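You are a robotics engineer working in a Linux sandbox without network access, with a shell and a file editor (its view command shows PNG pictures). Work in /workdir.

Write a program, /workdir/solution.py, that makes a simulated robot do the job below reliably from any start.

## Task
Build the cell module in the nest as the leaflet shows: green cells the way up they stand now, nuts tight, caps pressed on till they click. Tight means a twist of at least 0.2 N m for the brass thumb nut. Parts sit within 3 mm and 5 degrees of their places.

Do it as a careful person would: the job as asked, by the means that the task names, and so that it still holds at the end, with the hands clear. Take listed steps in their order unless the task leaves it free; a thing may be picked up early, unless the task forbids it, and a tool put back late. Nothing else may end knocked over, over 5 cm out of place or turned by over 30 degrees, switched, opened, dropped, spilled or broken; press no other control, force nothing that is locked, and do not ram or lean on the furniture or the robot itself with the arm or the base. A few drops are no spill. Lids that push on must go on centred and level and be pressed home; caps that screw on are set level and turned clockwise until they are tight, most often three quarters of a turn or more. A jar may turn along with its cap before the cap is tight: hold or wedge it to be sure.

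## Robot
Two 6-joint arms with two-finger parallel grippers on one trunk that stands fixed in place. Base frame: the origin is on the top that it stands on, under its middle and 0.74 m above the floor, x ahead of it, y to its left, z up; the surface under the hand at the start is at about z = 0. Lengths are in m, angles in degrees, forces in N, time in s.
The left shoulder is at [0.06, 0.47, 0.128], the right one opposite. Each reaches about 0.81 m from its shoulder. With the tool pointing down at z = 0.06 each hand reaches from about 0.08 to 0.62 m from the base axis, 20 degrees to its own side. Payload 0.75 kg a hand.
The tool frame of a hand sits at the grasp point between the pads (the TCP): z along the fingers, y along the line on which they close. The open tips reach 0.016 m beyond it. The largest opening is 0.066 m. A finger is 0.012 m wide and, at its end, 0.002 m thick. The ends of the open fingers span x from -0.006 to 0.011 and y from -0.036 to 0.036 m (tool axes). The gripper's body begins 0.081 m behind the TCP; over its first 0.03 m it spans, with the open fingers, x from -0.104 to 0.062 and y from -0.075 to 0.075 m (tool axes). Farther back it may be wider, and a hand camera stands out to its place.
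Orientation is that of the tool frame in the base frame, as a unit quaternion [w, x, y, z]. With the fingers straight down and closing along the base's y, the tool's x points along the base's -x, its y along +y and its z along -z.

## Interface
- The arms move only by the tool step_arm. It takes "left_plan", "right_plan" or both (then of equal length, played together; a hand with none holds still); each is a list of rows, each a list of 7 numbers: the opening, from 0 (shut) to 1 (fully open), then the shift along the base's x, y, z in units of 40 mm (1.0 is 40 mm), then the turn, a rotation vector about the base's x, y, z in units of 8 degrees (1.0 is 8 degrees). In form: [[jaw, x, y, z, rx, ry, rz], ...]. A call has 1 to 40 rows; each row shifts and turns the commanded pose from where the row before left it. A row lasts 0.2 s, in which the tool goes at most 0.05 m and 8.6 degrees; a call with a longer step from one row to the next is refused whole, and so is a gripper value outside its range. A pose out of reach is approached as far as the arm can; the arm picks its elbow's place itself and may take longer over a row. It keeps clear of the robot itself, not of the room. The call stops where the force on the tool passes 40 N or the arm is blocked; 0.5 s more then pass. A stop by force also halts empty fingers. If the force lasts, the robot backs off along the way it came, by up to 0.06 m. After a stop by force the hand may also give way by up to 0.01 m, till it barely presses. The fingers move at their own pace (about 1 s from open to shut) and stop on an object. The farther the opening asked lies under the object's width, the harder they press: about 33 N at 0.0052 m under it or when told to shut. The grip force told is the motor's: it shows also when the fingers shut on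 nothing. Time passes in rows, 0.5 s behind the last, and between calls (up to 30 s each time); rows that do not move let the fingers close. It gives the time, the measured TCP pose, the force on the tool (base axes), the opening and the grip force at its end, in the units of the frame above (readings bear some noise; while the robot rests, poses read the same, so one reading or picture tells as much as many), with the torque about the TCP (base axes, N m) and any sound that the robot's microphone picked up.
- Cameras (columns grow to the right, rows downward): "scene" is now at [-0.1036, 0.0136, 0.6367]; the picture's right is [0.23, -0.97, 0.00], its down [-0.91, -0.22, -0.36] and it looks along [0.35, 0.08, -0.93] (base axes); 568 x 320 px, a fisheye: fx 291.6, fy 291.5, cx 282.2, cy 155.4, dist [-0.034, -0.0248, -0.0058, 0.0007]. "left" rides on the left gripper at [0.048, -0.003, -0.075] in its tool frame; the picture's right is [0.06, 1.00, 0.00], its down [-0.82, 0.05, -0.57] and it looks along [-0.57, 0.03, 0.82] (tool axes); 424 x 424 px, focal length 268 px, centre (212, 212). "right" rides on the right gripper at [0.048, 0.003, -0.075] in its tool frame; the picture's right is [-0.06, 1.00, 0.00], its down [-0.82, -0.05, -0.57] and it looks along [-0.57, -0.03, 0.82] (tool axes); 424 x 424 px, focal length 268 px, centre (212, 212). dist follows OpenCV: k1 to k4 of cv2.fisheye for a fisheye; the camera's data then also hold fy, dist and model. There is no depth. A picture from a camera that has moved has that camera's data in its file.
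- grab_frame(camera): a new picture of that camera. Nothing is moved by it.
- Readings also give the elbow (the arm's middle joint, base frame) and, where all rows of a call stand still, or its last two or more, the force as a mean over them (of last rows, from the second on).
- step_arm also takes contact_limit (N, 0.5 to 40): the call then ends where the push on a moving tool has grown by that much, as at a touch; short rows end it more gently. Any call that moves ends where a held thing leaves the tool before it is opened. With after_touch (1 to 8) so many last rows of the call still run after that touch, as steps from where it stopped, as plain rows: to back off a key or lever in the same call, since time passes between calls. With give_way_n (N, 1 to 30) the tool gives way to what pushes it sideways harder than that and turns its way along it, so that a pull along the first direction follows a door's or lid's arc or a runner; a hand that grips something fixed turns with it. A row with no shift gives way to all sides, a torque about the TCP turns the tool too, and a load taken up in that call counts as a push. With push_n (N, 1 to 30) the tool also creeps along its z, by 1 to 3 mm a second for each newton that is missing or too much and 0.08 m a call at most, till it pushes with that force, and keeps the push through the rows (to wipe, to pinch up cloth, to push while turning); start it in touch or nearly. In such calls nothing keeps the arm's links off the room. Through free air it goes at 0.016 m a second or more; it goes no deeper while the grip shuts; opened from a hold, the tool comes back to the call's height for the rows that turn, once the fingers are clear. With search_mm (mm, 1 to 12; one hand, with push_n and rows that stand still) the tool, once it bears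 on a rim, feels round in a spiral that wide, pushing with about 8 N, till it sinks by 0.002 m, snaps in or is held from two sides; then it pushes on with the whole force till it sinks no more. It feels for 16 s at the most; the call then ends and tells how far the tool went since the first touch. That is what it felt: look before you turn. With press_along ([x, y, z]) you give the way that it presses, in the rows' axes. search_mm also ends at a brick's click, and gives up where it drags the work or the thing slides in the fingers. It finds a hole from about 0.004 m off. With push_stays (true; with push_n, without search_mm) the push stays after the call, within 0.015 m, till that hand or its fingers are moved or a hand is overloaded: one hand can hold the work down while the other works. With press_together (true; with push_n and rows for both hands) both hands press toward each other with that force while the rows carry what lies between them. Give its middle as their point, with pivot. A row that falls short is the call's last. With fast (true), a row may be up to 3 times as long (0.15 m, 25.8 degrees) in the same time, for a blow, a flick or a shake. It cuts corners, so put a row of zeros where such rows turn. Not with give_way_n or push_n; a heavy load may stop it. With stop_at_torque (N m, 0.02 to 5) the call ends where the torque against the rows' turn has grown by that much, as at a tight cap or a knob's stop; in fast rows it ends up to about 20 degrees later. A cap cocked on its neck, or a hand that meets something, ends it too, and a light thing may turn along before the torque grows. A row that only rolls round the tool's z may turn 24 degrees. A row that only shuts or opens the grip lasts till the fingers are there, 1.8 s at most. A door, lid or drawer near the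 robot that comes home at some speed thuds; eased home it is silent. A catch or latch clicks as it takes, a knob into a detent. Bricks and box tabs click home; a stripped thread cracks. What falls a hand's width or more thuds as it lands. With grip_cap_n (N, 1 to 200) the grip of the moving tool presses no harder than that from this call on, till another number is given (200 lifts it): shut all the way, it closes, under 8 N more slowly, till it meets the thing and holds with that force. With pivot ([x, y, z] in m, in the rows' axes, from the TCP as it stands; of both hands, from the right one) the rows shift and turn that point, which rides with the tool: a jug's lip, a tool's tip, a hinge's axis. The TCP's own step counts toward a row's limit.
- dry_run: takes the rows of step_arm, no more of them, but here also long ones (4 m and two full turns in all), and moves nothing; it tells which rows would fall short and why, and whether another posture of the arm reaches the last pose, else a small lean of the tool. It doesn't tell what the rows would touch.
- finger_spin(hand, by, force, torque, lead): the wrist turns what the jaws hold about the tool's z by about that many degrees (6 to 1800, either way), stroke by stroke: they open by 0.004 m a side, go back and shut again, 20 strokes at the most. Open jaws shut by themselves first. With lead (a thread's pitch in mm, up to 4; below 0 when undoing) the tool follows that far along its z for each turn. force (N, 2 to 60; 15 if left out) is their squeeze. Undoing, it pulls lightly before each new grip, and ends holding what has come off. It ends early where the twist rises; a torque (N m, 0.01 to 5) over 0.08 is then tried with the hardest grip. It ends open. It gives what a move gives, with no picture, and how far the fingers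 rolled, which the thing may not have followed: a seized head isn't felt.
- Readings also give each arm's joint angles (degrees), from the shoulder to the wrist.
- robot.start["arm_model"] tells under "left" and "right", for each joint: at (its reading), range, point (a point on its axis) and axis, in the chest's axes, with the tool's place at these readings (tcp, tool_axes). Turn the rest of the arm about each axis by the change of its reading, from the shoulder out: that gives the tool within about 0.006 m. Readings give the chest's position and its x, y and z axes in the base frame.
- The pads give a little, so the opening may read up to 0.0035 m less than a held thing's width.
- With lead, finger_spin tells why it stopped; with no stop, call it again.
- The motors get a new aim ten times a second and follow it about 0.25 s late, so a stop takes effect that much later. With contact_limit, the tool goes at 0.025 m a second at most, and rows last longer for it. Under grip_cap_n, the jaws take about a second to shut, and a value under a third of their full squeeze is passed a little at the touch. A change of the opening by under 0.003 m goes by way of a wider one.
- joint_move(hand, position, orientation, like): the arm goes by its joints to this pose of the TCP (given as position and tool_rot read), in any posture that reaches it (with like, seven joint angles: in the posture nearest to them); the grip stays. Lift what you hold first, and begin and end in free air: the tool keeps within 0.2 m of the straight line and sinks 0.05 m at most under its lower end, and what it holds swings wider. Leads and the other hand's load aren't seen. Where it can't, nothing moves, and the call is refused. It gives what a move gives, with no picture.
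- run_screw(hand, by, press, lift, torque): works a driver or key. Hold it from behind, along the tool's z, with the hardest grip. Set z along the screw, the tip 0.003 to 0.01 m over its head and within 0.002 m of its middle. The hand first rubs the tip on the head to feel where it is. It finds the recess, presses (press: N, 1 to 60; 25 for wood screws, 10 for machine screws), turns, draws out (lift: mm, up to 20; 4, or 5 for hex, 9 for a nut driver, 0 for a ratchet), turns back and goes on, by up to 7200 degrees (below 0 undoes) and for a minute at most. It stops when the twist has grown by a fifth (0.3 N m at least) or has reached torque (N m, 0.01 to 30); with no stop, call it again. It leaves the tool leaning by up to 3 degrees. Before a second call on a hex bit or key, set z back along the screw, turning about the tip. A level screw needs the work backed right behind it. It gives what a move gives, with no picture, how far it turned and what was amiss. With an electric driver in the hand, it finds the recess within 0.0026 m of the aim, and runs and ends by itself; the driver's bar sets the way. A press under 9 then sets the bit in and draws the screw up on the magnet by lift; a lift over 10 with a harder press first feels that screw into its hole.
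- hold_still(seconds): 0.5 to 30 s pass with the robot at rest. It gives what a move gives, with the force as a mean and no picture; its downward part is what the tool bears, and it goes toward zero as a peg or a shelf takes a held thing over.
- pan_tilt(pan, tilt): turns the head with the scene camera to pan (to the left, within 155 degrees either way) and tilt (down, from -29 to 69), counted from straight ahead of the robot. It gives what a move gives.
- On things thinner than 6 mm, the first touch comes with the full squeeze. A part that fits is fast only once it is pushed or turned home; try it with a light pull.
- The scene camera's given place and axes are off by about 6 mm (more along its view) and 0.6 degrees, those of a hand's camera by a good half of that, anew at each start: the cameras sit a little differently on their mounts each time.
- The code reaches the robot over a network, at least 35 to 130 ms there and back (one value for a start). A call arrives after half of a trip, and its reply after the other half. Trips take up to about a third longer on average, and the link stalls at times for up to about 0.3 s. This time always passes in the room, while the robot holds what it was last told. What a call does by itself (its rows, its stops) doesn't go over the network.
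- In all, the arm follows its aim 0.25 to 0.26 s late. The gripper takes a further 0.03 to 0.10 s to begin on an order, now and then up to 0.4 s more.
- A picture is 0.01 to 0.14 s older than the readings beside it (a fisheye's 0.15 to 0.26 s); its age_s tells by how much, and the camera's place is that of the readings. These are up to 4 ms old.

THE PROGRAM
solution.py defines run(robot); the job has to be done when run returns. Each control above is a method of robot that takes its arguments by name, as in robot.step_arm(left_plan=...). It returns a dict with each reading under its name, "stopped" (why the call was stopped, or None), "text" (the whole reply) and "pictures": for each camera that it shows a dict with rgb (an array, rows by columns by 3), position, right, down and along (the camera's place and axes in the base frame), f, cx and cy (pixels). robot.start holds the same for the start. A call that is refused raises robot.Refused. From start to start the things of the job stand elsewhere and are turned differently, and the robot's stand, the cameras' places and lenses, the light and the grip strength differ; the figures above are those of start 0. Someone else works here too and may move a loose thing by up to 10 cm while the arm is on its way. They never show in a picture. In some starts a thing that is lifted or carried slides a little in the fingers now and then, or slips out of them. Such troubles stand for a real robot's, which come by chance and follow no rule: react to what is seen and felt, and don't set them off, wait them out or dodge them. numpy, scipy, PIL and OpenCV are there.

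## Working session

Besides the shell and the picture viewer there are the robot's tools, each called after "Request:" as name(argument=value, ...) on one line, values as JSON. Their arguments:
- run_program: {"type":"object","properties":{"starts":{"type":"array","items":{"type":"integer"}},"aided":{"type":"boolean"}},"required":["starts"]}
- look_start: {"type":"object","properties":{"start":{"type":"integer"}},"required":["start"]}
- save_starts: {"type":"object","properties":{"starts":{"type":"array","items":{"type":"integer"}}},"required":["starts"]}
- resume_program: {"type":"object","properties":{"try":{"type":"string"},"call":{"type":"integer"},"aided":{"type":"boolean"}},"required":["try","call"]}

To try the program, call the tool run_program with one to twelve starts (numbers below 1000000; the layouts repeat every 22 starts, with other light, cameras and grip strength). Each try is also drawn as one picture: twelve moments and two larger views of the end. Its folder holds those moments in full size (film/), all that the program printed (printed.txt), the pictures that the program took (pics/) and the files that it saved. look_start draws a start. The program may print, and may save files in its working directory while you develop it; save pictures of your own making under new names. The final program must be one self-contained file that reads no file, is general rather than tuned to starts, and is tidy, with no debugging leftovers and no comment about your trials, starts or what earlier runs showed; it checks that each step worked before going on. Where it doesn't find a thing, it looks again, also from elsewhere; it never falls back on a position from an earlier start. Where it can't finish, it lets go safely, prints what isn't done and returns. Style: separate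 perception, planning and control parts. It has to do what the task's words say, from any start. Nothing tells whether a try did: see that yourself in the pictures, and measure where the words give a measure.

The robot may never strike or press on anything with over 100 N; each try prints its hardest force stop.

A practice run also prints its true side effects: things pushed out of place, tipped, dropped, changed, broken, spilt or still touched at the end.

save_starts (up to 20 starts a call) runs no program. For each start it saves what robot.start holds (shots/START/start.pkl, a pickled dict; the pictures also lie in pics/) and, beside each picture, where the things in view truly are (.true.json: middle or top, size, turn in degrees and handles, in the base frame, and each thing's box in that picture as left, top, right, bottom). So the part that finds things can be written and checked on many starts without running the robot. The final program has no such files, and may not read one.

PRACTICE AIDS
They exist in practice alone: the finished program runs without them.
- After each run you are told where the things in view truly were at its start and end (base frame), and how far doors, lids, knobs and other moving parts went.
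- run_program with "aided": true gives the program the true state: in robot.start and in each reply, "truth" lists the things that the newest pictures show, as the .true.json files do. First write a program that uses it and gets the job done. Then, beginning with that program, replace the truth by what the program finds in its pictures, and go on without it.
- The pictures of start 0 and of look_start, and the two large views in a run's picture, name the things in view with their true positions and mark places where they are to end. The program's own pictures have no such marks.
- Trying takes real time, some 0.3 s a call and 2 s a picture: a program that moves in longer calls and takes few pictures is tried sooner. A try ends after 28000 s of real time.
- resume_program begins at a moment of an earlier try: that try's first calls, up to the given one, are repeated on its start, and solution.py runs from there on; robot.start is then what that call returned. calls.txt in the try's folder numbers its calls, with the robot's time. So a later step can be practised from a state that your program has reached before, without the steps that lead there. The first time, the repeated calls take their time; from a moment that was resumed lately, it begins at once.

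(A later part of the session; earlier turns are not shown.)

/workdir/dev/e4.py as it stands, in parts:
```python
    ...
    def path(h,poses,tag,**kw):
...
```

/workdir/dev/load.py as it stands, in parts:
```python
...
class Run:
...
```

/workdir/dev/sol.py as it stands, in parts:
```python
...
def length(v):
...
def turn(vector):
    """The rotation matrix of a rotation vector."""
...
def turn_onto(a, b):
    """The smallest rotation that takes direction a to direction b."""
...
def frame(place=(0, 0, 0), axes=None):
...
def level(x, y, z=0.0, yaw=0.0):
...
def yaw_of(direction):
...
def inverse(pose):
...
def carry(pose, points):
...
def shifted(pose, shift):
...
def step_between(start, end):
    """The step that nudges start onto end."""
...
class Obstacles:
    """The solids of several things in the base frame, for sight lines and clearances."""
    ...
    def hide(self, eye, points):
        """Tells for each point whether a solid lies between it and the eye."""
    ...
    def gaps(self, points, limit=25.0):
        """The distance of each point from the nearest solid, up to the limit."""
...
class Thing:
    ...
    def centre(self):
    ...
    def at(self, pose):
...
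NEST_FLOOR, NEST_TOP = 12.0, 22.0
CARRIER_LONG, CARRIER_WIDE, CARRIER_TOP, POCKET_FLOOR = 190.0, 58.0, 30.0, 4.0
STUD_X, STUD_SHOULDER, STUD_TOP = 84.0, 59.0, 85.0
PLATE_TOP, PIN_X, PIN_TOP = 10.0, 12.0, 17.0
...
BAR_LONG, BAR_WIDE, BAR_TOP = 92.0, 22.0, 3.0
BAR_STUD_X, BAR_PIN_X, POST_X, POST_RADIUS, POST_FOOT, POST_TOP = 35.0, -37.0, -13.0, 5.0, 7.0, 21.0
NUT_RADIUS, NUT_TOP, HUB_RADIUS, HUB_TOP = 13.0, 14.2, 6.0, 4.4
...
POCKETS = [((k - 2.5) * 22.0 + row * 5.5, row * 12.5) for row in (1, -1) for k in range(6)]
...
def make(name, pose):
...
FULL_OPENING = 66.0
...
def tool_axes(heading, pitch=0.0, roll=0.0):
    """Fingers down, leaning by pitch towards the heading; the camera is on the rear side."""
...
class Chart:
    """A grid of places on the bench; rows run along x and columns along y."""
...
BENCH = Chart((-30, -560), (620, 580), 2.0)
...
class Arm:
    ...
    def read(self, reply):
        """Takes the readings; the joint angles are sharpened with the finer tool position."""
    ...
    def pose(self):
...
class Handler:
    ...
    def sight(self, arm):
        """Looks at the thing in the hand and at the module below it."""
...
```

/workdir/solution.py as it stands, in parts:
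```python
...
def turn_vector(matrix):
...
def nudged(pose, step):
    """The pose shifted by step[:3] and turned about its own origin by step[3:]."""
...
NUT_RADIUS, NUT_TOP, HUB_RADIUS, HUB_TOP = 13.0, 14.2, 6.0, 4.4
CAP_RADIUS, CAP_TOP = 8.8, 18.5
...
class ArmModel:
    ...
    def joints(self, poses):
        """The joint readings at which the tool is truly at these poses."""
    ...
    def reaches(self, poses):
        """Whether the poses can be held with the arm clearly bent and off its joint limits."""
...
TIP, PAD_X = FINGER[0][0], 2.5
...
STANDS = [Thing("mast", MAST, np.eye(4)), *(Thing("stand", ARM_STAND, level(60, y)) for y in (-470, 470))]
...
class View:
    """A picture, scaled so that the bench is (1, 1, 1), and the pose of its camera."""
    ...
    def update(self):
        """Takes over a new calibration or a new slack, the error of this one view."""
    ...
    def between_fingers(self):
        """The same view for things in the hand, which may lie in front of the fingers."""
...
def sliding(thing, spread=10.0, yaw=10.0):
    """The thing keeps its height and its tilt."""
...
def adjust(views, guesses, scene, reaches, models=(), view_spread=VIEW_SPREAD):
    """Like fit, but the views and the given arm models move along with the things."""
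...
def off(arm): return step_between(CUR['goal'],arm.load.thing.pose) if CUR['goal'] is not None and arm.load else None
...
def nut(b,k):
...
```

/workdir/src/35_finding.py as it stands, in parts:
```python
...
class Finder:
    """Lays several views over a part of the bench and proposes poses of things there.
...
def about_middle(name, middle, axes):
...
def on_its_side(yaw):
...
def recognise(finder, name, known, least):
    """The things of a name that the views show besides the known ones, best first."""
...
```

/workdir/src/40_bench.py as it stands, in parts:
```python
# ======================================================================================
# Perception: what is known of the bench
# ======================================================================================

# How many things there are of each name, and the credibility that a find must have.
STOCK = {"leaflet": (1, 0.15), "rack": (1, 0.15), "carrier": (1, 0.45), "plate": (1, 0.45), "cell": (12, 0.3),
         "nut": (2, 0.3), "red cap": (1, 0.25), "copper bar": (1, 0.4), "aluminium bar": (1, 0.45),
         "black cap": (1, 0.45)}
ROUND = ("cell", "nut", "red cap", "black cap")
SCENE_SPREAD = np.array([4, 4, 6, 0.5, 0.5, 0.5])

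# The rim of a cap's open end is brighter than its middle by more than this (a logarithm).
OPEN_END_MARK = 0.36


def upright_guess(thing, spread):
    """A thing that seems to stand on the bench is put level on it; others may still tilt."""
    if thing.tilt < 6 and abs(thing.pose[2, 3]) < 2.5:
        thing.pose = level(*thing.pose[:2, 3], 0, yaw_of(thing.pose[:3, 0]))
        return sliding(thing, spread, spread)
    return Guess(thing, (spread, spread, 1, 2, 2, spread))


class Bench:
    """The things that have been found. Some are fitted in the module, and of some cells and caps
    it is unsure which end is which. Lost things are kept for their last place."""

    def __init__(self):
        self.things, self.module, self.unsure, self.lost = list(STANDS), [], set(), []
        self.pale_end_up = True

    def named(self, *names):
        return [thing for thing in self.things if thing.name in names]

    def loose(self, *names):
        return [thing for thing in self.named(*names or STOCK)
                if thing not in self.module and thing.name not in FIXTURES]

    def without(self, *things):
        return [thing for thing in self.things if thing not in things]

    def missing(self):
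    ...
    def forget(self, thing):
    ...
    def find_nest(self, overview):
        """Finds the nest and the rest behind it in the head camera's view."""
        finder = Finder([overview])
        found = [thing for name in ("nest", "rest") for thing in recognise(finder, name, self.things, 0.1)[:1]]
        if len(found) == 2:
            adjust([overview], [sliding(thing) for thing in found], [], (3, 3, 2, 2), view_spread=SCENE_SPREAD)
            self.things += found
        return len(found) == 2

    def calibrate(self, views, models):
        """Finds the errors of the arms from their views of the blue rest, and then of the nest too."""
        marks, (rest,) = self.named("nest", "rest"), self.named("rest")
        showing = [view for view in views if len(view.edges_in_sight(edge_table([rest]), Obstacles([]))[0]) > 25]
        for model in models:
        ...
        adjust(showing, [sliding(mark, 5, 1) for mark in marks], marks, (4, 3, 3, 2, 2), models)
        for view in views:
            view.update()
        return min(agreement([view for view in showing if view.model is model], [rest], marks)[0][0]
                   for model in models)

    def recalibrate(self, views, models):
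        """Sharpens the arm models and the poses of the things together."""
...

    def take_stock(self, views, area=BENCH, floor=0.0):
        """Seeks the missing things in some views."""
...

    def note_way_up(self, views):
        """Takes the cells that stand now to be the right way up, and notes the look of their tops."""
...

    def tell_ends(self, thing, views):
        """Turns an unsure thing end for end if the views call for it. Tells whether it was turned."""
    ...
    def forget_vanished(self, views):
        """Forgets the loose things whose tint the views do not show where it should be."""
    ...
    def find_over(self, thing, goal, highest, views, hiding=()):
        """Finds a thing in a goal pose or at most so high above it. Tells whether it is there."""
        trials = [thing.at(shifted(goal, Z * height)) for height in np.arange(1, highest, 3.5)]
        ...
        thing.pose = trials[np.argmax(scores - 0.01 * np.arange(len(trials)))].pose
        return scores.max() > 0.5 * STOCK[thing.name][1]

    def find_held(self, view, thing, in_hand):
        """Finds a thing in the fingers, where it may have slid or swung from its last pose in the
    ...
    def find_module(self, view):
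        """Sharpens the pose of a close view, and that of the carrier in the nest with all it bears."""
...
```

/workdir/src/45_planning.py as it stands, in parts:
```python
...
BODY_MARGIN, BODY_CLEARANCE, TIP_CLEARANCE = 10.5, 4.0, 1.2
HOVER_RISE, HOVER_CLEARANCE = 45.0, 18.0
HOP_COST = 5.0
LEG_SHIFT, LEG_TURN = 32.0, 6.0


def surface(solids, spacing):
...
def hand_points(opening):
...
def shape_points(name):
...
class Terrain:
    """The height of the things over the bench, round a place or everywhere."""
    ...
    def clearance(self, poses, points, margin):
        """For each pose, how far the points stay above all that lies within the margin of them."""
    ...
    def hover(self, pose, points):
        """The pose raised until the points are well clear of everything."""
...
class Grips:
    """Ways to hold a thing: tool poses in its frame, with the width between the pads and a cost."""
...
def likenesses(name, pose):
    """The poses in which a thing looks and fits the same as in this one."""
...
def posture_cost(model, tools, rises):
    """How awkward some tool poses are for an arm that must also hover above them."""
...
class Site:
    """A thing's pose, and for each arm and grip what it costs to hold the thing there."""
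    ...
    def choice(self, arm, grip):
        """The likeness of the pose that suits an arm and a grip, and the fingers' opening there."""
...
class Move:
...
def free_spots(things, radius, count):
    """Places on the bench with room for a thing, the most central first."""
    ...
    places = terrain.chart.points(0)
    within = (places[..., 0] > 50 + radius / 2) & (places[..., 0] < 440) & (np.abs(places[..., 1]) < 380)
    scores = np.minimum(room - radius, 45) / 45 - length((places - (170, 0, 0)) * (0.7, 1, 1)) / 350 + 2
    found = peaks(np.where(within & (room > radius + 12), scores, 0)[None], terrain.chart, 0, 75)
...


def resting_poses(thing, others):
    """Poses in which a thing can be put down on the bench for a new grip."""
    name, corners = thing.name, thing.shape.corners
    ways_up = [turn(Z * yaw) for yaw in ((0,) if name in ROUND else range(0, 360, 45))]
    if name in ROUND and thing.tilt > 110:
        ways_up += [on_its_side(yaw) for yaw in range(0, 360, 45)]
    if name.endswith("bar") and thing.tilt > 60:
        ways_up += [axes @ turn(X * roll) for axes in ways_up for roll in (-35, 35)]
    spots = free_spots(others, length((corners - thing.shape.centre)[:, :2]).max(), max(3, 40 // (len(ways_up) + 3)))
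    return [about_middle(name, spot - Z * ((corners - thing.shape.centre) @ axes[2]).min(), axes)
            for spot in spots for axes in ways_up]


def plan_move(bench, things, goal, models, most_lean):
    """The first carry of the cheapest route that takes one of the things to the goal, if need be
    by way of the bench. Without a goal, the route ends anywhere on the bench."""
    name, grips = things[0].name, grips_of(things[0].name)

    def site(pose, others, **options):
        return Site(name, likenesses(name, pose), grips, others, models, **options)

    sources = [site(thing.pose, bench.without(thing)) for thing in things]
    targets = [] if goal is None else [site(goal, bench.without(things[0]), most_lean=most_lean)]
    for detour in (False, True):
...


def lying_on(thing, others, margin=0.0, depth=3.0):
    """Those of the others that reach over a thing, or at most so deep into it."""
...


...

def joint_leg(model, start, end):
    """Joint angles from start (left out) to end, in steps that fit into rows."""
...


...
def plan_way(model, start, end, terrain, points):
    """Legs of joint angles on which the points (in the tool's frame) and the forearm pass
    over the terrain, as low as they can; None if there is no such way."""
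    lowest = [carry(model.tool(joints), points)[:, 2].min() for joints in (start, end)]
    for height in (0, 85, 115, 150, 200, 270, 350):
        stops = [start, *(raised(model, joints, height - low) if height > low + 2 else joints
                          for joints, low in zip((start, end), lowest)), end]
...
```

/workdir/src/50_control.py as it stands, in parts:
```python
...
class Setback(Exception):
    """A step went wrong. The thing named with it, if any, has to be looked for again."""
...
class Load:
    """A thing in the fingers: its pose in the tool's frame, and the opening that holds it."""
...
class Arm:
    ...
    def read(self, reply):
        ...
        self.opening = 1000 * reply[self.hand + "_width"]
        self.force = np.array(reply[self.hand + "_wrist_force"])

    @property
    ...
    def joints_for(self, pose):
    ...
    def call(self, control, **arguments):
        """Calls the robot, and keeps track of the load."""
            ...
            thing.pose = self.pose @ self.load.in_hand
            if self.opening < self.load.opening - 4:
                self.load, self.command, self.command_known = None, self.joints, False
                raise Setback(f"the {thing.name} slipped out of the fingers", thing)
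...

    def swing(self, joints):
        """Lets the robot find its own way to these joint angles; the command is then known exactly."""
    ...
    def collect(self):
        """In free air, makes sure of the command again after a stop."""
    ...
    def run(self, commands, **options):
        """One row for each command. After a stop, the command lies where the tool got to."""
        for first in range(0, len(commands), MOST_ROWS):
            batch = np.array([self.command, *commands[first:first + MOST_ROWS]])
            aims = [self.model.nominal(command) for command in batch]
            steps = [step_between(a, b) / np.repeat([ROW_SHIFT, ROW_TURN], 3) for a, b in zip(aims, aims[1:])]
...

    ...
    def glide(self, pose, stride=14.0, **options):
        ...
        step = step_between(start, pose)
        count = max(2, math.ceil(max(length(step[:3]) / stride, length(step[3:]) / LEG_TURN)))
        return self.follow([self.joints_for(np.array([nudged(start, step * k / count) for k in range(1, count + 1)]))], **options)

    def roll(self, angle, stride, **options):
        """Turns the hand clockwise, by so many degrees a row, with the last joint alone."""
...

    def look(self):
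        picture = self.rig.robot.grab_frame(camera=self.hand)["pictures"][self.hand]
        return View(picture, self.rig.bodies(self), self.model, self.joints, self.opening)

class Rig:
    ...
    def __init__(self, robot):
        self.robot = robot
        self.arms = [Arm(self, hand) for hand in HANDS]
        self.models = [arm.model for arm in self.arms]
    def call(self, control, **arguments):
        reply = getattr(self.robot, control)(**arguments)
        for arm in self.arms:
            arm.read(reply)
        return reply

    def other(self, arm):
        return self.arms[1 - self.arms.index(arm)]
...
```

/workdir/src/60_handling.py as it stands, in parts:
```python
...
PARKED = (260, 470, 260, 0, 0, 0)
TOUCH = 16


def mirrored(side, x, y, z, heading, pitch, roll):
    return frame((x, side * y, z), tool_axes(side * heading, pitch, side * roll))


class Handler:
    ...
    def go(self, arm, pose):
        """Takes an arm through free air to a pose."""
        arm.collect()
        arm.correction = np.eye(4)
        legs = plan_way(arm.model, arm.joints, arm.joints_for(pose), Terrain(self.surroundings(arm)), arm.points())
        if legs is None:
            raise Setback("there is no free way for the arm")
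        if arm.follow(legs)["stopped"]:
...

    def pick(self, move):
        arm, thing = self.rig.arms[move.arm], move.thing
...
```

```bash
cd /workdir && python - <<'EOF'
p='src/40_bench.py'; s=open(p).read()
old=s[s.index('    def take_stock('):s.index('    def note_way_up(')]
new='''    def find_leaflet(self, views):
        rest = self.named("rest")[0].pose[:2, 3]
        finder = Finder(views, Chart(rest + (60, -400), rest + (260, 400), 2))
        self.things += recognise(finder, "leaflet", self.things, 0.15)[:1]

    def add(self, thing):
        self.things.append(thing)
        if thing.name == "cell" or thing.name.endswith("cap"):
            self.unsure.add(thing)

    def take_stock(self, views, area=BENCH, floor=0.0):
        """Seeks the missing things in some views."""
        finder = Finder(views, area, floor)
        for name, (count, least) in STOCK.items():
            while name in self.missing() and (found := recognise(finder, name, self.things, least)):
                for thing in found[:count - len(self.named(name))]:
                    self.add(thing)

'''
s=s.replace(old,new)
s=s.replace('''STOCK = {"leaflet": (1, 0.15), "rack": (1, 0.15), "carrier": (1, 0.45), "plate": (1, 0.45), "cell": (12, 0.3),
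         "nut": (2, 0.3), "red cap": (1, 0.25), "copper bar": (1, 0.4), "aluminium bar": (1, 0.45),
         "black cap": (1, 0.45)}''','''STOCK = {"rack": (1, 0.15), "carrier": (1, 0.45), "plate": (1, 0.45), "cell": (12, 0.3), "nut": (2, 0.3),
         "red cap": (1, 0.25), "copper bar": (1, 0.4), "aluminium bar": (1, 0.45), "black cap": (1, 0.45)}''')
open(p,'w').write(s)

p='src/45_planning.py'; s=open(p).read()
s=s.replace('''    within = (places[..., 0] > 50 + radius / 2) & (places[..., 0] < 440) & (np.abs(places[..., 1]) < 380)
''','''    within = (places[..., 0] > 50 + radius / 2) & (places[..., 0] < 440) & (np.abs(places[..., 1] - things[3].pose[1, 3]) < 330)
''') if False else s
s=s.replace("(np.abs(places[..., 1]) < 380)","(np.abs(places[..., 1] + 50) < 330)")
old=s[s.index('def resting_poses('):s.index('def plan_move(')]
new='''def resting_poses(thing, others):
    """Poses in which a thing can be put down on the bench for a new grip."""
    name, corners = thing.name, thing.shape.corners - thing.shape.centre
    ways_up = [turn(Z * yaw) for yaw in ((0,) if name in ROUND else range(0, 360, 45))]
    if name in ROUND and thing.tilt > 45:
        ways_up += [on_its_side(yaw) for yaw in range(0, 360, 45)]
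    if name.endswith("bar") and thing.tilt > 60:
        ways_up += [axes @ turn(X * roll) for axes in ways_up for roll in (-35, 35)]
    spots = free_spots(others, length(corners[:, :2]).max(), max(3, 40 // (len(ways_up) + 3)))
    return [about_middle(name, spot - Z * (corners @ axes[2]).min(), axes) for spot in spots for axes in ways_up]


def plan_rest(thing, in_hand, others, model):
    """Where an arm best puts down a thing that it holds; None if there is no such place."""
    grips = Grips([inverse(in_hand)], [FULL_OPENING if thing.name in ("carrier", "plate") else 2 * NUT_RADIUS], [0])
    sites = [Site(thing.name, likenesses(thing.name, pose), grips, others, [model]) for pose in resting_poses(thing, others)]
    best = min(sites, key=lambda site: site.costs.min(), default=None)
    return best.choice(0, 0) if best and best.costs.min() < np.inf else None


'''
s=s.replace(old,new)
old=s[s.index('def lying_on('):s.index('def joint_leg(')]
new='''def plan_reach(point, models):
    """The arm and the tool pose that best reach straight down to a point."""
    tools = np.array([frame(point, tool_axes(heading)) for heading in range(0, 360, 15)])
    costs = np.array([posture_cost(model, tools, HOVER_RISE) for model in models])
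    arm, best = np.unravel_index(costs.argmin(), costs.shape)
    return arm, tools[best]


def plan_look(place, sights, things, models):
    """The arm and the tool pose from which a hand camera best sees a place, past its fingers.
    Each sight is a heading, a tilt from the vertical, a distance and a cost. None if none will do."""
    terrain, obstacles, options = Terrain(things), Obstacles(things), []
    for (heading, tilt, distance, cost), (number, model) in itertools.product(sights, enumerate(models)):
        eye = place - distance * tool_axes(heading, tilt)[:, 2]
        tool = frame(eye, tool_axes(heading, tilt - SIGHT_ANGLE)) @ frame(-model.mount[:3, 3])
        if terrain.clearance(tool, hand_points(FULL_OPENING), BODY_MARGIN) > HOVER_CLEARANCE:
            cost += posture_cost(model, tool[None], 10)[0] + 3 * obstacles.hide(eye, place[None])[0]
            options.append((cost, number, tool))
    cost, number, tool = min(options, key=lambda option: option[0], default=(np.inf, 0, None))
    return (number, tool) if cost < np.inf else None


def sights_round(heading, distance):
    return [(heading + aside, tilt, distance, abs(aside) / 60 + abs(tilt - 28) / 30)
            for aside in range(-40, 41, 20) for tilt in (-15, 5, 18, 28)]


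def sights_of_end(outward):
    """Sights of a face that looks along this direction."""
    sights = [(heading, tilt, distance) for heading in yaw_of(-outward) + np.arange(0, 360, 30)
              for tilt in (15, 35, 50, 62) for distance in (150, 190, 240)]
    return [(*sight, 4 + 600 * tool_axes(*sight[:2])[:, 2] @ outward / sight[2]) for sight in sights]


'''
s=s.replace(old,new)
s=s.replace("LEG_SHIFT, LEG_TURN = 32.0, 6.0\n","LEG_SHIFT, LEG_TURN = 32.0, 6.0\nSIGHT_ANGLE = 21.0\n")
s=s.replace('''    for height in (0, 85, 115, 150, 200, 270, 350):
''','''    near = length(model.tool(start)[:2, 3] - model.tool(end)[:2, 3]) < 60
    for height in (0 if near else 80, 100, 125, 160, 200, 270, 350):
''')
open(p,'w').write(s)

open('src/48_seats.py','w').write('''# ======================================================================================
# Planning: the module as the leaflet shows it
# ======================================================================================


class Seat:
    """A place in the module: the part's pose in the frame of what bears it, the height above that
    pose at which it first meets something, the height at which it is let go, and by how much it
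    may stand proud after that."""

    def __init__(self, name, bearer, pose, mouth, release=0.0, proud=4.2):
        self.name, self.bearer, self.pose = name, bearer, pose
        self.mouth, self.release, self.proud = mouth, release, proud

    def goal(self, bench):
        return bench.named(self.bearer)[0].pose @ self.pose

    def holds(self, bench, thing):
        misses = thing.corners - thing.at(like_pose(thing, self.goal(bench), thing.pose)).corners
        return (thing.name == self.name and length(misses[:, :2]).max() < 4
                and misses[:, 2].mean() < self.proud and np.ptp(misses[:, 2]) < 5)


PLATE_Z, BAR_Z = STUD_SHOULDER, STUD_SHOULDER + PLATE_TOP
BAR_X, NUT_Z, CAP_Z = STUD_X - BAR_STUD_X, BAR_Z + BAR_TOP, BAR_Z + POST_FOOT
SEATS = [Seat("carrier", "nest", level(0, 0, NEST_FLOOR), NEST_TOP - NEST_FLOOR),
         *(Seat("cell", "carrier", level(x, y, POCKET_FLOOR), CARRIER_TOP - POCKET_FLOOR, 15, 6) for x, y in POCKETS),
         Seat("plate", "carrier", level(0, 0, PLATE_Z), STUD_TOP - PLATE_Z),
         Seat("copper bar", "carrier", level(-BAR_X, 0, BAR_Z, 180), STUD_TOP - BAR_Z),
         Seat("aluminium bar", "carrier", level(BAR_X, 0, BAR_Z), STUD_TOP - BAR_Z),
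         *(Seat("nut", "carrier", level(x, 0, NUT_Z), STUD_TOP - NUT_Z, 7.5, 12.5) for x in (-STUD_X, STUD_X)),
         Seat("black cap", "carrier", level(-BAR_X - POST_X, 0, CAP_Z), POST_TOP - POST_FOOT, 2, 6.5),
         Seat("red cap", "carrier", level(BAR_X + POST_X, 0, CAP_Z), POST_TOP - POST_FOOT, 2, 6.5)]


def like_pose(thing, goal, like):
    """The pose that is as good as the goal for a thing, and is turned most like a given one."""
    if thing.name in ROUND:
        upright = turn_onto(like[:3, 2], goal[:3, 2]) @ like[:3, :3]
        return frame(goal[:3, 3], upright)
    return min(likenesses(thing.name, goal), key=lambda pose: length(step_between(pose, like)))


def reaching_over(thing, others, margin=0.0, depth=0.0):
    """Those of the others that reach over a thing, or at most so deep into it."""
    terrain, found = Terrain([thing], thing.centre), []
    for other in others:
        points = carry(other.pose, shape_points(other.name))
        heights = terrain.height(points, margin)
        if ((heights > 0) & (points[:, 2] > heights - depth)).any():
            found.append(other)
    return found


def topmost(thing, bench):
    """The thing itself or, if others lie on it, the one that has to be taken off first."""
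    pile = [thing]
    while above := reaching_over(pile[-1], [other for other in bench.loose() if other not in pile]):
        pile.append(above[0])
    return pile[-1]


def plan_for_seat(bench, seat, models):
    """The next carry towards filling a seat. It may clear away what lies in the seat, on the
    part, or too close beside it."""
    part = make(seat.name, seat.goal(bench))
    blockers = reaching_over(part, bench.loose(), 1.5, 2 * part.shape.centre[2] + 2)
    tops = list(dict.fromkeys(topmost(thing, bench) for thing in blockers or bench.loose(seat.name)))
    ready = [thing for thing in tops if thing.name == seat.name and set(blockers) <= {thing}]

    def distance(thing):
        return Obstacles(tops).gaps(thing.corners, 70).min()

    neighbours = sorted((thing for thing in bench.loose() if thing not in ready and distance(thing) < 70), key=distance)
    move = plan_move(bench, ready, shifted(part.pose, Z * seat.release), models) if ready else None
    for thing in neighbours:
        move = move or plan_move(bench, [topmost(thing, bench)], None, models)
    return move


''')
p='src/45_planning.py'; s=open(p).read()
s=s.replace("def plan_move(bench, things, goal, models, most_lean):","def plan_move(bench, things, goal, models):")
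s=s.replace("most_lean=most_lean)]","most_lean=MOST_LEAN_IN_MODULE)]")
s=s.replace("HOP_COST = 5.0\n","HOP_COST = 5.0\nMOST_LEAN_IN_MODULE = 52.0\n")
open(p,'w').write(s)
EOF
grep -n "def plan_move" -A26 src/45_planning.py
```

```text
242:def plan_move(bench, things, goal, models):
243-    """The first carry of the cheapest route that takes one of the things to the goal, if need be
244-    by way of the bench. Without a goal, the route ends anywhere on the bench."""
245-    name, grips = things[0].name, grips_of(things[0].name)
246-
247-    def site(pose, others, **options):
248-        return Site(name, likenesses(name, pose), grips, others, models, **options)
249-
250-    sources = [site(thing.pose, bench.without(thing)) for thing in things]
251-    targets = [] if goal is None else [site(goal, bench.without(things[0]), most_lean=MOST_LEAN_IN_MODULE)]
252-    for detour in (False, True):
253-        if detour:
254-            awkward = max(things, key=lambda thing: thing.tilt)
255-            targets += [site(pose, bench.without(awkward)) for pose in resting_poses(awkward, bench.things)]
256-        costs = np.array([target.costs for target in targets]).reshape(len(targets), grips.costs.size * len(models))
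257-        remaining = np.array([0 if (number == 0 if goal is not None else target.poses[0, 2, 2] > 0.99) else np.inf
258-                              for number, target in enumerate(targets)])
259-        hops = np.array([(costs + row).min(1) for row in costs]) + HOP_COST
260-        for _ in range(2 * detour):
261-            remaining = np.minimum(remaining, (hops + remaining).min(1, initial=np.inf))
262-        routes = np.array([(costs + source.costs.ravel()).min(1) + remaining for source in sources])
263-        if routes.min(initial=np.inf) < (np.inf if detour else 1.6 * HOP_COST):
264-            first, second = np.unravel_index(routes.argmin(), routes.shape)
265-            return Move(things[first], sources[first], targets[second], routes.min(), goal is not None and second == 0)
266-    return None
267-
268-
```

```bash
cd /workdir && python - <<'EOF'
p='src/40_bench.py'; s=open(p).read()
s=s.replace('''"""Finds a thing in a goal pose or at most so high above it. Tells whether it is there."""''','''"""Finds a thing in a goal pose or at most so high above it. Gives its credibility there."""''')
s=s.replace("        return scores.max() > 0.5 * STOCK[thing.name][1]\n","        return scores.max()\n")
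open(p,'w').write(s)

p='src/45_planning.py'; s=open(p).read()
old=s[s.index('def plan_rest('):s.index('def plan_move(')]
new='''def plan_rest(thing, load, others, model):
    """The pose in which an arm best puts down its load, and the fingers' opening there."""
    grips, stable = Grips([inverse(load.in_hand)], [load.opening + 1], [0]), resting_poses(thing, others)
    as_held = shifted(thing.pose, -thing.centre * (1, 1, 0) - Z * thing.corners[:, 2].min())
    for poses in (stable, [shifted(as_held, pose[:3, 3] * (1, 1, 0)) for pose in stable]):
        sites = [Site(thing.name, likenesses(thing.name, pose), grips, others, [model]) for pose in poses]
        usable = [site for site in sites if site.costs.min() < np.inf]
        if usable:
            return min(usable, key=lambda site: site.costs.min()).choice(0, 0)
    return None


'''
s=s.replace(old,new.replace("def plan_rest(thing, load, others, model):","def plan_rest(load, others, model):").replace("    grips, stable =","    thing = load.thing\n    grips, stable ="))
open(p,'w').write(s)

p='src/50_control.py'; s=open(p).read()
s=s.replace('''        self.force = np.array(reply[self.hand + "_wrist_force"])
''','''        self.twist = reply[self.hand + "_torque"][2]
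''')
s=s.replace('''            if self.opening < self.load.opening - 4:
''','''            if self.opening < 4 or "left the tool" in (reply["stopped"] or ""):
''')
s=s.replace('''        """One row for each command. After a stop, the command lies where the tool got to."""
''','''        """One row for each command. After a stop, the command lies where the tool got to."""
        if np.isnan(commands).any():
            raise Setback("a pose is out of reach")
''')
s=s.replace('''        count = max(2, math.ceil(max(length(step[:3]) / stride, length(step[3:]) / LEG_TURN)))
        return self.follow([self.joints_for(np.array([nudged(start, step * k / count) for k in range(1, count + 1)]))], **options)
''','''        count = max(2, math.ceil(max(length(step[:3]) / stride, length(step[3:]) / LEG_TURN)))
        leg = self.joints_for(np.array([nudged(start, step * k / count) for k in range(1, count + 1)]))
        return self.follow([leg[:max(1, np.isfinite(leg).all(1).sum())]], **options)
''')
s=s.replace('''        self.robot = robot
        self.arms''','''        self.robot, self.heard = robot, ""
        self.arms''')
s=s.replace('''        reply = getattr(self.robot, control)(**arguments)
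        for arm''','''        try:
            reply = getattr(self.robot, control)(**arguments)
        except self.robot.Refused as refusal:
            raise Setback(f"the robot refused a move ({refusal})") from refusal
        self.heard += reply.get("heard") or ""
        for arm''')
open(p,'w').write(s)

p='src/60_handling.py'; s=open(p).read()
s=s.replace('''        arm.collect()
        arm.correction = np.eye(4)
        legs = plan_way(arm.model, arm.joints, arm.joints_for(pose), Terrain(self.surroundings(arm)), arm.points())
''','''        arm.collect()
        arm.correction = np.eye(4)
        legs = arm.model.reaches(pose) and plan_way(arm.model, arm.joints, arm.joints_for(pose),
                                                    Terrain(self.surroundings(arm)), arm.points())
''') if False else s
old=s[s.index('    def pick('):]
new='''    def free(self, arm):
        """Empties a hand, whatever it was doing, and takes it up into free air."""
        if not arm.load and arm.jaw == 0:
            arm.set_fingers(arm.opening + 10)
        if Terrain(self.surroundings(arm), arm.pose[:3, 3]).clearance(arm.pose, arm.points(), BODY_MARGIN) < 12:
            self.rise(arm)
        if arm.load:
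            resting = plan_rest(arm.load, self.surroundings(arm), arm.model)
            if resting is None:
                raise Setback(f"there is no room to put the {arm.load.thing.name} down")
            self.set_down(arm, *resting)

    def pick(self, move):
        arm, thing = self.rig.arms[move.arm], move.thing
        thing.pose = move.start
        arm.jaw = min(1.0, (move.opening + 10) / FULL_OPENING)
        above = self.hover(arm, thing.pose @ move.grip, move.opening)
        height = above[2, 3] - (thing.pose @ move.grip)[2, 3]
        self.travel(arm, shifted(above, -0.6 * height * above[:3, 2] * (1, 1, 0)))
        self.confirm(arm, thing)
        grasp = thing.pose @ move.grip
        arm.jaw = move.opening / FULL_OPENING
        for up, stride in ((height, 14), (min(height - 10, 24), 14), (5, 10), (0, 10)):
            if arm.glide(shifted(grasp, Z * up), stride)["stopped"]:
                raise Setback(f"the hand met something on its way to the {thing.name}", thing)
        if not self.pinch(arm, move.width, move.opening):
            arm.glide(shifted(grasp, 2 * Z))
            if not self.pinch(arm, move.width, move.opening):
                raise Setback(f"the fingers missed the {thing.name}", thing)
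        offset = inverse(arm.pose) @ grasp
        in_hand = frame(offset[:3, 3] * (1, 0, 1), turn(turn_vector(offset[:3, :3]) * Y)) @ inverse(move.grip)
        arm.load, self.rig.heard = Load(thing, in_hand, arm.opening), ""
        self.rise(arm)
        return arm

    def confirm(self, arm, thing):
        """Looks whether a loose thing and its neighbours are where they are thought to be."""
        views = [arm.look()]
        if not self.bench.confirm(thing, views):
            raise Setback(f"the {thing.name} is not where it was", thing)
        self.bench.forget_vanished(views)
        if self.bench.lost:
            raise Setback("things on the bench have moved")
        return views

    @staticmethod
    def pinch(arm, width, opening):
        """Shuts the fingers. If they do not stop at the width, they are opened again."""
        arm.set_fingers(0)
        holding = abs(arm.opening + 1.2 - width) < 3.2
        if not holding:
            arm.set_fingers(opening)
        return holding

    def look_at_module(self, arm):
        view = arm.look()
        self.bench.find_module(view)
        arm.correction = view.tool @ inverse(arm.model.tool(arm.joints))
        return view

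    def sight(self, arm):
        """Looks at the thing in the hand and at the module below it."""
        load = arm.load
        load.in_hand, share = self.bench.find_held(self.look_at_module(arm), load.thing, load.in_hand)
        return share

    def bring(self, arm, pose, stride=14.0, **options):
        """Glides until the load has a pose."""
        return arm.glide(pose @ inverse(arm.load.in_hand), stride, **options)

    def lower(self, arm, pose):
        """Lowers the load gently towards a pose, as far as it will go."""
        for _ in range(3):
            height = arm.pose[2, 3]
            if not self.bring(arm, pose, 3, contact_limit=TOUCH)["stopped"] or height - arm.pose[2, 3] < 1:
                break

    def let_go(self, arm, opening):
        arm.load = None
        arm.set_fingers(opening)
        self.rise(arm)

    def set_down(self, arm, pose, opening):
        """Puts the load down on the bench."""
        thing = arm.load.thing
        self.travel(arm, self.hover(arm, pose @ inverse(arm.load.in_hand)))
        self.sight(arm)
        for up in (14, 5):
            self.bring(arm, shifted(pose, Z * up))
        self.lower(arm, shifted(pose, -Z))
        self.let_go(arm, opening)
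        thing.pose = pose
        self.confirm(arm, thing)

    def line_up(self, arm, goal, mouth):
        """Brings the load to just above its mouth, in line with the goal."""
        self.bring(arm, shifted(goal(), Z * (mouth + 14)))
        if self.sight(arm) < 0.2:
            raise Setback(f"the {arm.load.thing.name} has shifted in the fingers")
        for up in (8, 5.5, 4):
            self.bring(arm, shifted(goal(), Z * (mouth + up)))
            if length(step_between(goal(), arm.load.thing.pose)[:2]) < 0.8:
                break

    def insert(self, arm, move, seat):
        """Lowers the load into its seat and lets it go there."""
        thing = arm.load.thing

        def goal():
            return like_pose(thing, seat.goal(self.bench), move.end)

        self.travel(arm, self.hover(arm, shifted(goal(), Z * seat.mouth) @ inverse(arm.load.in_hand)))
        self.sight(arm)
        for _ in range(4):
            self.line_up(arm, goal, seat.mouth)
            self.lower(arm, shifted(goal(), Z * (seat.release - 2)))
            self.sight(arm)
            miss = step_between(goal(), thing.pose)
            if miss[2] < seat.release + 4.2 and length(miss[:2]) < 7:
                self.let_go(arm, move.release)
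                return self.check(arm, thing, seat)
            arm.glide(shifted(arm.pose, Z * (seat.mouth + 20 - miss[2])))
            arm.collect()
        raise Setback(f"the {thing.name} does not go into its seat")

    def check(self, arm, thing, seat):
        """Looks whether a thing sits in its seat."""
        view, goal = self.look_at_module(arm), like_pose(thing, seat.goal(self.bench), thing.pose)
        score = self.bench.find_over(thing, goal, seat.mouth + 3, [view.between_fingers()], [view.fingers])
        if score < 0.5 * STOCK[thing.name][1] or not seat.holds(self.bench, thing):
            raise Setback(f"the {thing.name} does not sit in its seat", thing)

    def reach_over(self, thing, opening):
        """Takes a hand, pointing straight down, to above a thing."""
        number, pose = plan_reach(thing.pose[:3, 3] + 25 * Z, self.rig.models)
        arm = self.rig.arms[number]
        arm.jaw = opening / FULL_OPENING
        self.travel(arm, self.hover(arm, pose))
        return arm

    def tighten(self, nut, seat):
        """Runs a nut down its stud, stroke by stroke, until it bears the twist."""
        arm = self.reach_over(nut, NUT_OPENING)
        for _ in range(MOST_STROKES):
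            arm.collect()
            arm.roll(-STROKE / 2 - arm.rolled, 22)
            self.check(arm, nut, seat)
            grip = frame(nut.pose[:3, 3] + Z * (HUB_TOP + TIP), turn_onto(arm.pose[:3, 2], -Z) @ arm.pose[:3, :3])
            for _ in range(3):
                if length(step_between(arm.pose, grip)[:3] * (1, 1, 0.5)) > 0.8:
                    arm.glide(grip)
            if not self.pinch(arm, 2 * NUT_RADIUS, NUT_OPENING):
                raise Setback("the fingers missed the nut", nut)
            tight = arm.roll(STROKE, 8, stop_at_torque=0.3)["stopped"] and self.wind_up(arm)
            if tight and nut.pose[2, 3] - seat.goal(self.bench)[2, 3] < 6:
                self.let_go(arm, NUT_OPENING)
                return self.check(arm, nut, seat)
            if tight:
                arm.roll(-STROKE / 2 - arm.rolled, 8)
            arm.set_fingers(NUT_OPENING)
        raise Setback("the nut does not come tight", nut)

    @staticmethod
    def wind_up(arm):
        """Turns the hand on by small steps. Tells whether the twist rose to that of a tight nut."""
        for _ in range(12):
            if arm.twist < TIGHT and arm.rolled < STROKE / 2 + 8:
                arm.roll(2.5, 2.5)
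        return arm.twist >= TIGHT

    def press(self, cap, seat):
        """Presses on a cap with the shut fingertips until it clicks."""
        arm = self.reach_over(cap, 40)
        self.check(arm, cap, seat)
        top = frame(cap.pose[:3, 3] + CAP_TOP * Z, arm.pose[:3, :3]) @ frame((-PAD_X, 0, -TIP))
        arm.set_fingers(0)
        for up in (16, 7, 3):
            arm.glide(shifted(top, Z * up))
        for force in (14, 20, 27):
            if CLICK not in self.rig.heard:
                arm.run([arm.command] * 8, push_n=force, press_along=[0, 0, -1])
        self.rise(arm)
        arm.set_fingers(40)
        self.check(arm, cap, seat)
        if CLICK not in self.rig.heard:
            raise Setback(f"the {cap.name} does not click", cap)


'''
s=s.replace(old,new)
s=s.replace("TOUCH = 16\n",'''TOUCH = 16
NUT_OPENING, STROKE, MOST_STROKES = 37.0, 316.0, 16
CLICK = "snap"

# The twist that is read at a tight nut: 0.2 N m, a margin, and the friction of the wrist.
TIGHT = 0.42
''')
s=s.replace('''        legs = plan_way(arm.model, arm.joints, arm.joints_for(pose), Terrain(self.surroundings(arm)), arm.points())
''','''        legs = plan_way(arm.model, arm.joints, arm.joints_for(pose), Terrain(self.surroundings(arm)), arm.points())
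''')
open(p,'w').write(s)

p='src/45_planning.py'; s=open(p).read()
s=s.replace('''    lowest = [carry(model.tool(joints), points)''','''    if np.isnan(end).any():
        return None
    lowest = [carry(model.tool(joints), points)''')
open(p,'w').write(s)

open('src/70_job.py','w').write('''# ======================================================================================
# Control: looking for things
# ======================================================================================

# Where the left hand looks from: x, y, z, heading, pitch and roll. The right hand mirrors it.
SURVEY = np.array([(220, 120, 270, 0, -30, 0), (240, 200, 190, -35, 5, 25), (340, 160, 160, -70, 25, -20),
                   (260, 130, 200, -95, 10, 20), (140, 200, 220, -90, -30, 0), (150, 140, 240, -175, -15, 0),
                   (220, 360, 270, -120, -30, 0), (380, 280, 270, -170, -30, 0), (380, 40, 270, -170, -30, 0),
                   (460, 200, 270, 90, -30, 0), (380, 440, 270, 150, -30, 0), (400, 400, 270, 30, -10, 0)])
SURVEY_CHANGES = ((-30, -30, -30, 25, 10, 0), (20, 30, -20, -25, 10, 0), (0, 0, 0, 0, 0, 0))
HEAD_POSES = ((0, 62), (15, 56), (-15, 68))
FLOORS = (0, 18, 36, 54, 72)


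class Scout:
    """Takes the cameras round the bench to find the things."""

    def __init__(self, rig, bench, handler):
        self.rig, self.bench, self.handler = rig, bench, handler
        self.survey_changes = itertools.cycle(SURVEY_CHANGES)
        self.headings = itertools.count(0, 37)

    def tour(self, arm, stations):
        """Looks from some stations high over the bench, of which nothing need be known."""
        views = []
        for station in stations:
            arm.swing(arm.model.joints(mirrored(arm.model.side, *station)))
            arm.set_fingers(FULL_OPENING)
            views.append(arm.look())
        arm.swing(arm.model.joints(mirrored(arm.model.side, *PARKED)))
        return views

    def survey(self, head_pose):
        """Finds the nest, calibrates the arms, and takes stock of the bench."""
        rig, bench = self.rig, self.bench
        for arm in rig.arms:
            self.tour(arm, [])
        overview = rig.look(*head_pose)
        if not bench.find_nest(overview):
            raise Setback("the nest is not in sight")
        views = [view for arm in rig.arms for view in self.tour(arm, SURVEY)]
        if bench.calibrate(overview, views, rig.models) < 0.4:
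            raise Setback("the hand cameras do not agree with the head camera")
        bench.find_leaflet([overview, *views])
        bench.take_stock([overview, *views])
        bench.recalibrate(views, rig.models)
        bench.note_way_up(views)

    def look_from(self, number, pose):
        arm = self.rig.arms[number]
        arm.jaw = 1.0
        self.handler.travel(arm, pose)
        return arm.look()

    def look_round(self, place, distance):
        """Views of a place from four sides, which differ from one time to the next."""
        first = next(self.headings)
        looks = [plan_look(place, sights_round(first + heading, distance), self.bench.things, self.rig.models)
                 for heading in range(0, 360, 90)]
        return [self.look_from(*look) for look in sorted(filter(None, looks), key=lambda look: look[0])]

    def take_stock(self, views, area=BENCH):
        self.bench.forget_vanished(views)
        for floor in FLOORS:
            self.bench.take_stock(views, area, floor)

    def look_everywhere(self):
        views, stations = [], SURVEY + next(self.survey_changes)
        for number, model in enumerate(self.rig.models):
            poses = [mirrored(model.side, *station) for station in stations]
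            views += [self.look_from(number, pose) for pose in poses if model.reaches(pose)]
        self.take_stock(views)

    def search(self, lost, seat):
        """Looks for a lost thing round its last place, and then farther and farther off."""
        bench, goal = self.bench, seat.goal(self.bench)
        at_seat = lost.name == seat.name and length((lost.pose - goal)[:2, 3]) < 20
        place = goal[:3, 3] if at_seat else lost.centre * (1, 1, 0) + 20 * Z
        for distance in (240, 330):
            if lost.name in bench.missing():
                views = self.look_round(place, distance)
                if at_seat and bench.find_over(lost, like_pose(lost, goal, lost.pose), seat.mouth + 3, views) > STOCK[lost.name][1]:
                    bench.add(lost)
                self.take_stock(views, Chart(place[:2] - 0.7 * distance, place[:2] + 0.7 * distance, 2.0))
        if lost.name in bench.missing():
            self.look_everywhere()

    def inspect(self, thing):
        """Looks at the ends of a cell or cap, the upper one first, until it is sure which is which."""
        outwards = sorted((thing.pose[:3, 2], -thing.pose[:3, 2]), key=lambda outward: -outward[2])
        for outward in outwards:
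            if thing in self.bench.unsure and outward[2] > -0.5:
                end = thing.centre + outward * thing.shape.centre[2]
                if look := plan_look(end, sights_of_end(outward), self.bench.things, self.rig.models):
                    views = [self.look_from(*look)]
                    if not self.bench.confirm(thing, views):
                        raise Setback(f"the {thing.name} is not where it was", thing)
                    self.bench.tell_ends(thing, views)


# ======================================================================================
# Control: the job
# ======================================================================================

MOST_STEPS = 20


class Builder:
    """Fills the seats in their order. Each step starts from what is known of the bench, so after
    a setback the next step simply takes up the job as it then stands."""

    def __init__(self, robot):
        self.rig, self.bench = Rig(robot), Bench()
        self.handler = Handler(self.rig, self.bench)
        self.scout = Scout(self.rig, self.bench, self.handler)
        self.trouble = None

    def attempt(self, action, *arguments):
        """Tells whether an action went through without a setback."""
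        try:
            action(*arguments)
            return True
        except Setback as setback:
            self.trouble = setback
            if setback.thing in self.bench.things:
                self.bench.forget(setback.thing)
            return False

    def step(self, seat):
        """Does the next thing that a seat needs."""
        bench, handler = self.bench, self.handler
        for arm in self.rig.arms:
            handler.free(arm)
        while bench.lost:
            self.scout.search(bench.lost.pop(), seat)
        if not bench.loose(seat.name):
            self.scout.look_everywhere()
        for part in bench.loose(seat.name):
            self.scout.inspect(part)
            if seat.holds(bench, part):
                return self.fasten(part, seat)
        self.carry(seat)

    def carry(self, seat):
        parts = self.bench.loose(seat.name)
        if not parts:
            raise Setback(f"the {seat.name} cannot be found")
        move = plan_for_seat(self.bench, seat, self.rig.models)
        if move is None:
            raise Setback(f"there is no way to grip the {seat.name}", parts[0])
        arm = self.handler.pick(move)
        if move.final:
            self.handler.insert(arm, move, seat)
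        else:
            self.handler.set_down(arm, move.end, move.release)

    def fasten(self, part, seat):
        if seat.name == "nut":
            self.handler.tighten(part, seat)
        if seat.name.endswith("cap") and CLICK not in self.rig.heard:
            self.handler.press(part, seat)
        part.pose = seat.goal(self.bench)
        self.bench.module.append(part)

    def fill(self, seat):
        count = len(self.bench.module)
        for _ in range(MOST_STEPS):
            self.attempt(self.step, seat)
            if len(self.bench.module) > count:
                return True
        return False

    def build(self):
        if any(self.attempt(self.scout.survey, head_pose) for head_pose in HEAD_POSES):
            if self.bench.missing():
                self.attempt(self.scout.look_everywhere)
            all(self.fill(seat) for seat in SEATS)

    def withdraw(self):
        """Lets go of everything and takes the hands clear."""
        for arm in self.rig.arms:
            self.handler.free(arm)
            self.handler.park(arm)


def run(robot):
    builder = Builder(robot)
    builder.build()
    trouble, undone = builder.trouble, [seat.name for seat in SEATS[len(builder.bench.module):]]
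    if not any(builder.attempt(builder.withdraw) for _ in range(3)):
        print(f"The hands could not be taken clear: {builder.trouble}.")
    print(f"Not fitted: {', '.join(undone)}. Last trouble: {trouble}." if undone else "The module is built.")
''')
p='src/50_control.py'; s=open(p).read()
s=s.replace('''    def look(self):
        return View(self.robot''','''    def look(self, pan, tilt):
        self.call("pan_tilt", pan=pan, tilt=tilt)
        self.call("hold_still", seconds=0.5)
        return View(self.robot''')
open(p,'w').write(s)
p='src/40_bench.py'; s=open(p).read()
s=s.replace("            self.things += found\n        return len(found) == 2","            self.things = [*STANDS, *found]\n        return len(found) == 2")
s=s.replace('recognise(finder, name, self.things, 0.1)[:1]]','recognise(finder, name, STANDS, 0.1)[:1]]')
s=s.replace('''    def calibrate(self, views, models):
        """Finds the errors of the arms from their views of the blue rest, and then of the nest too."""
        marks, (rest,) = self.named("nest", "rest"), self.named("rest")
''','''    def calibrate(self, overview, views, models):
        """Finds the errors of the arms from their views of the blue rest, and then of the nest too.
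        Gives the share of the rest's edges that the worse arm then meets."""
        marks, (rest,) = self.named("nest", "rest"), self.named("rest")
''')
s=s.replace('''        for view in views:
            view.update()
        return min(''','''        adjust([overview], [sliding(mark, 0.01, 0.01) for mark in marks], [], (4, 3, 2, 2), view_spread=SCENE_SPREAD)
        for view in views:
            view.update()
        return min(''')
open(p,'w').write(s)
EOF
python build.py lib; grep -n "heard" -r dev/x_ins.py runs/020_start8/solution.py | head; python - <<'EOF'
import sys; sys.path.insert(0,'/workdir/dev')
from load import *
r=Run('020_start8')
print([ (x[2].get('heard')) for x in r.rec if 'heard' in x[2]])
r=Run('017_start1')
print([ (x[2].get('heard'),x[2]['stopped']) for x in r.rec if 'heard' in x[2] or 'left the' in str(x[2].get('stopped'))])
EOF
```

```text
['snap', 'snap']
[(None, 'stopped in row 8 (left hand): the held thing left the tool; the commanded pose is now the measured one')]
```

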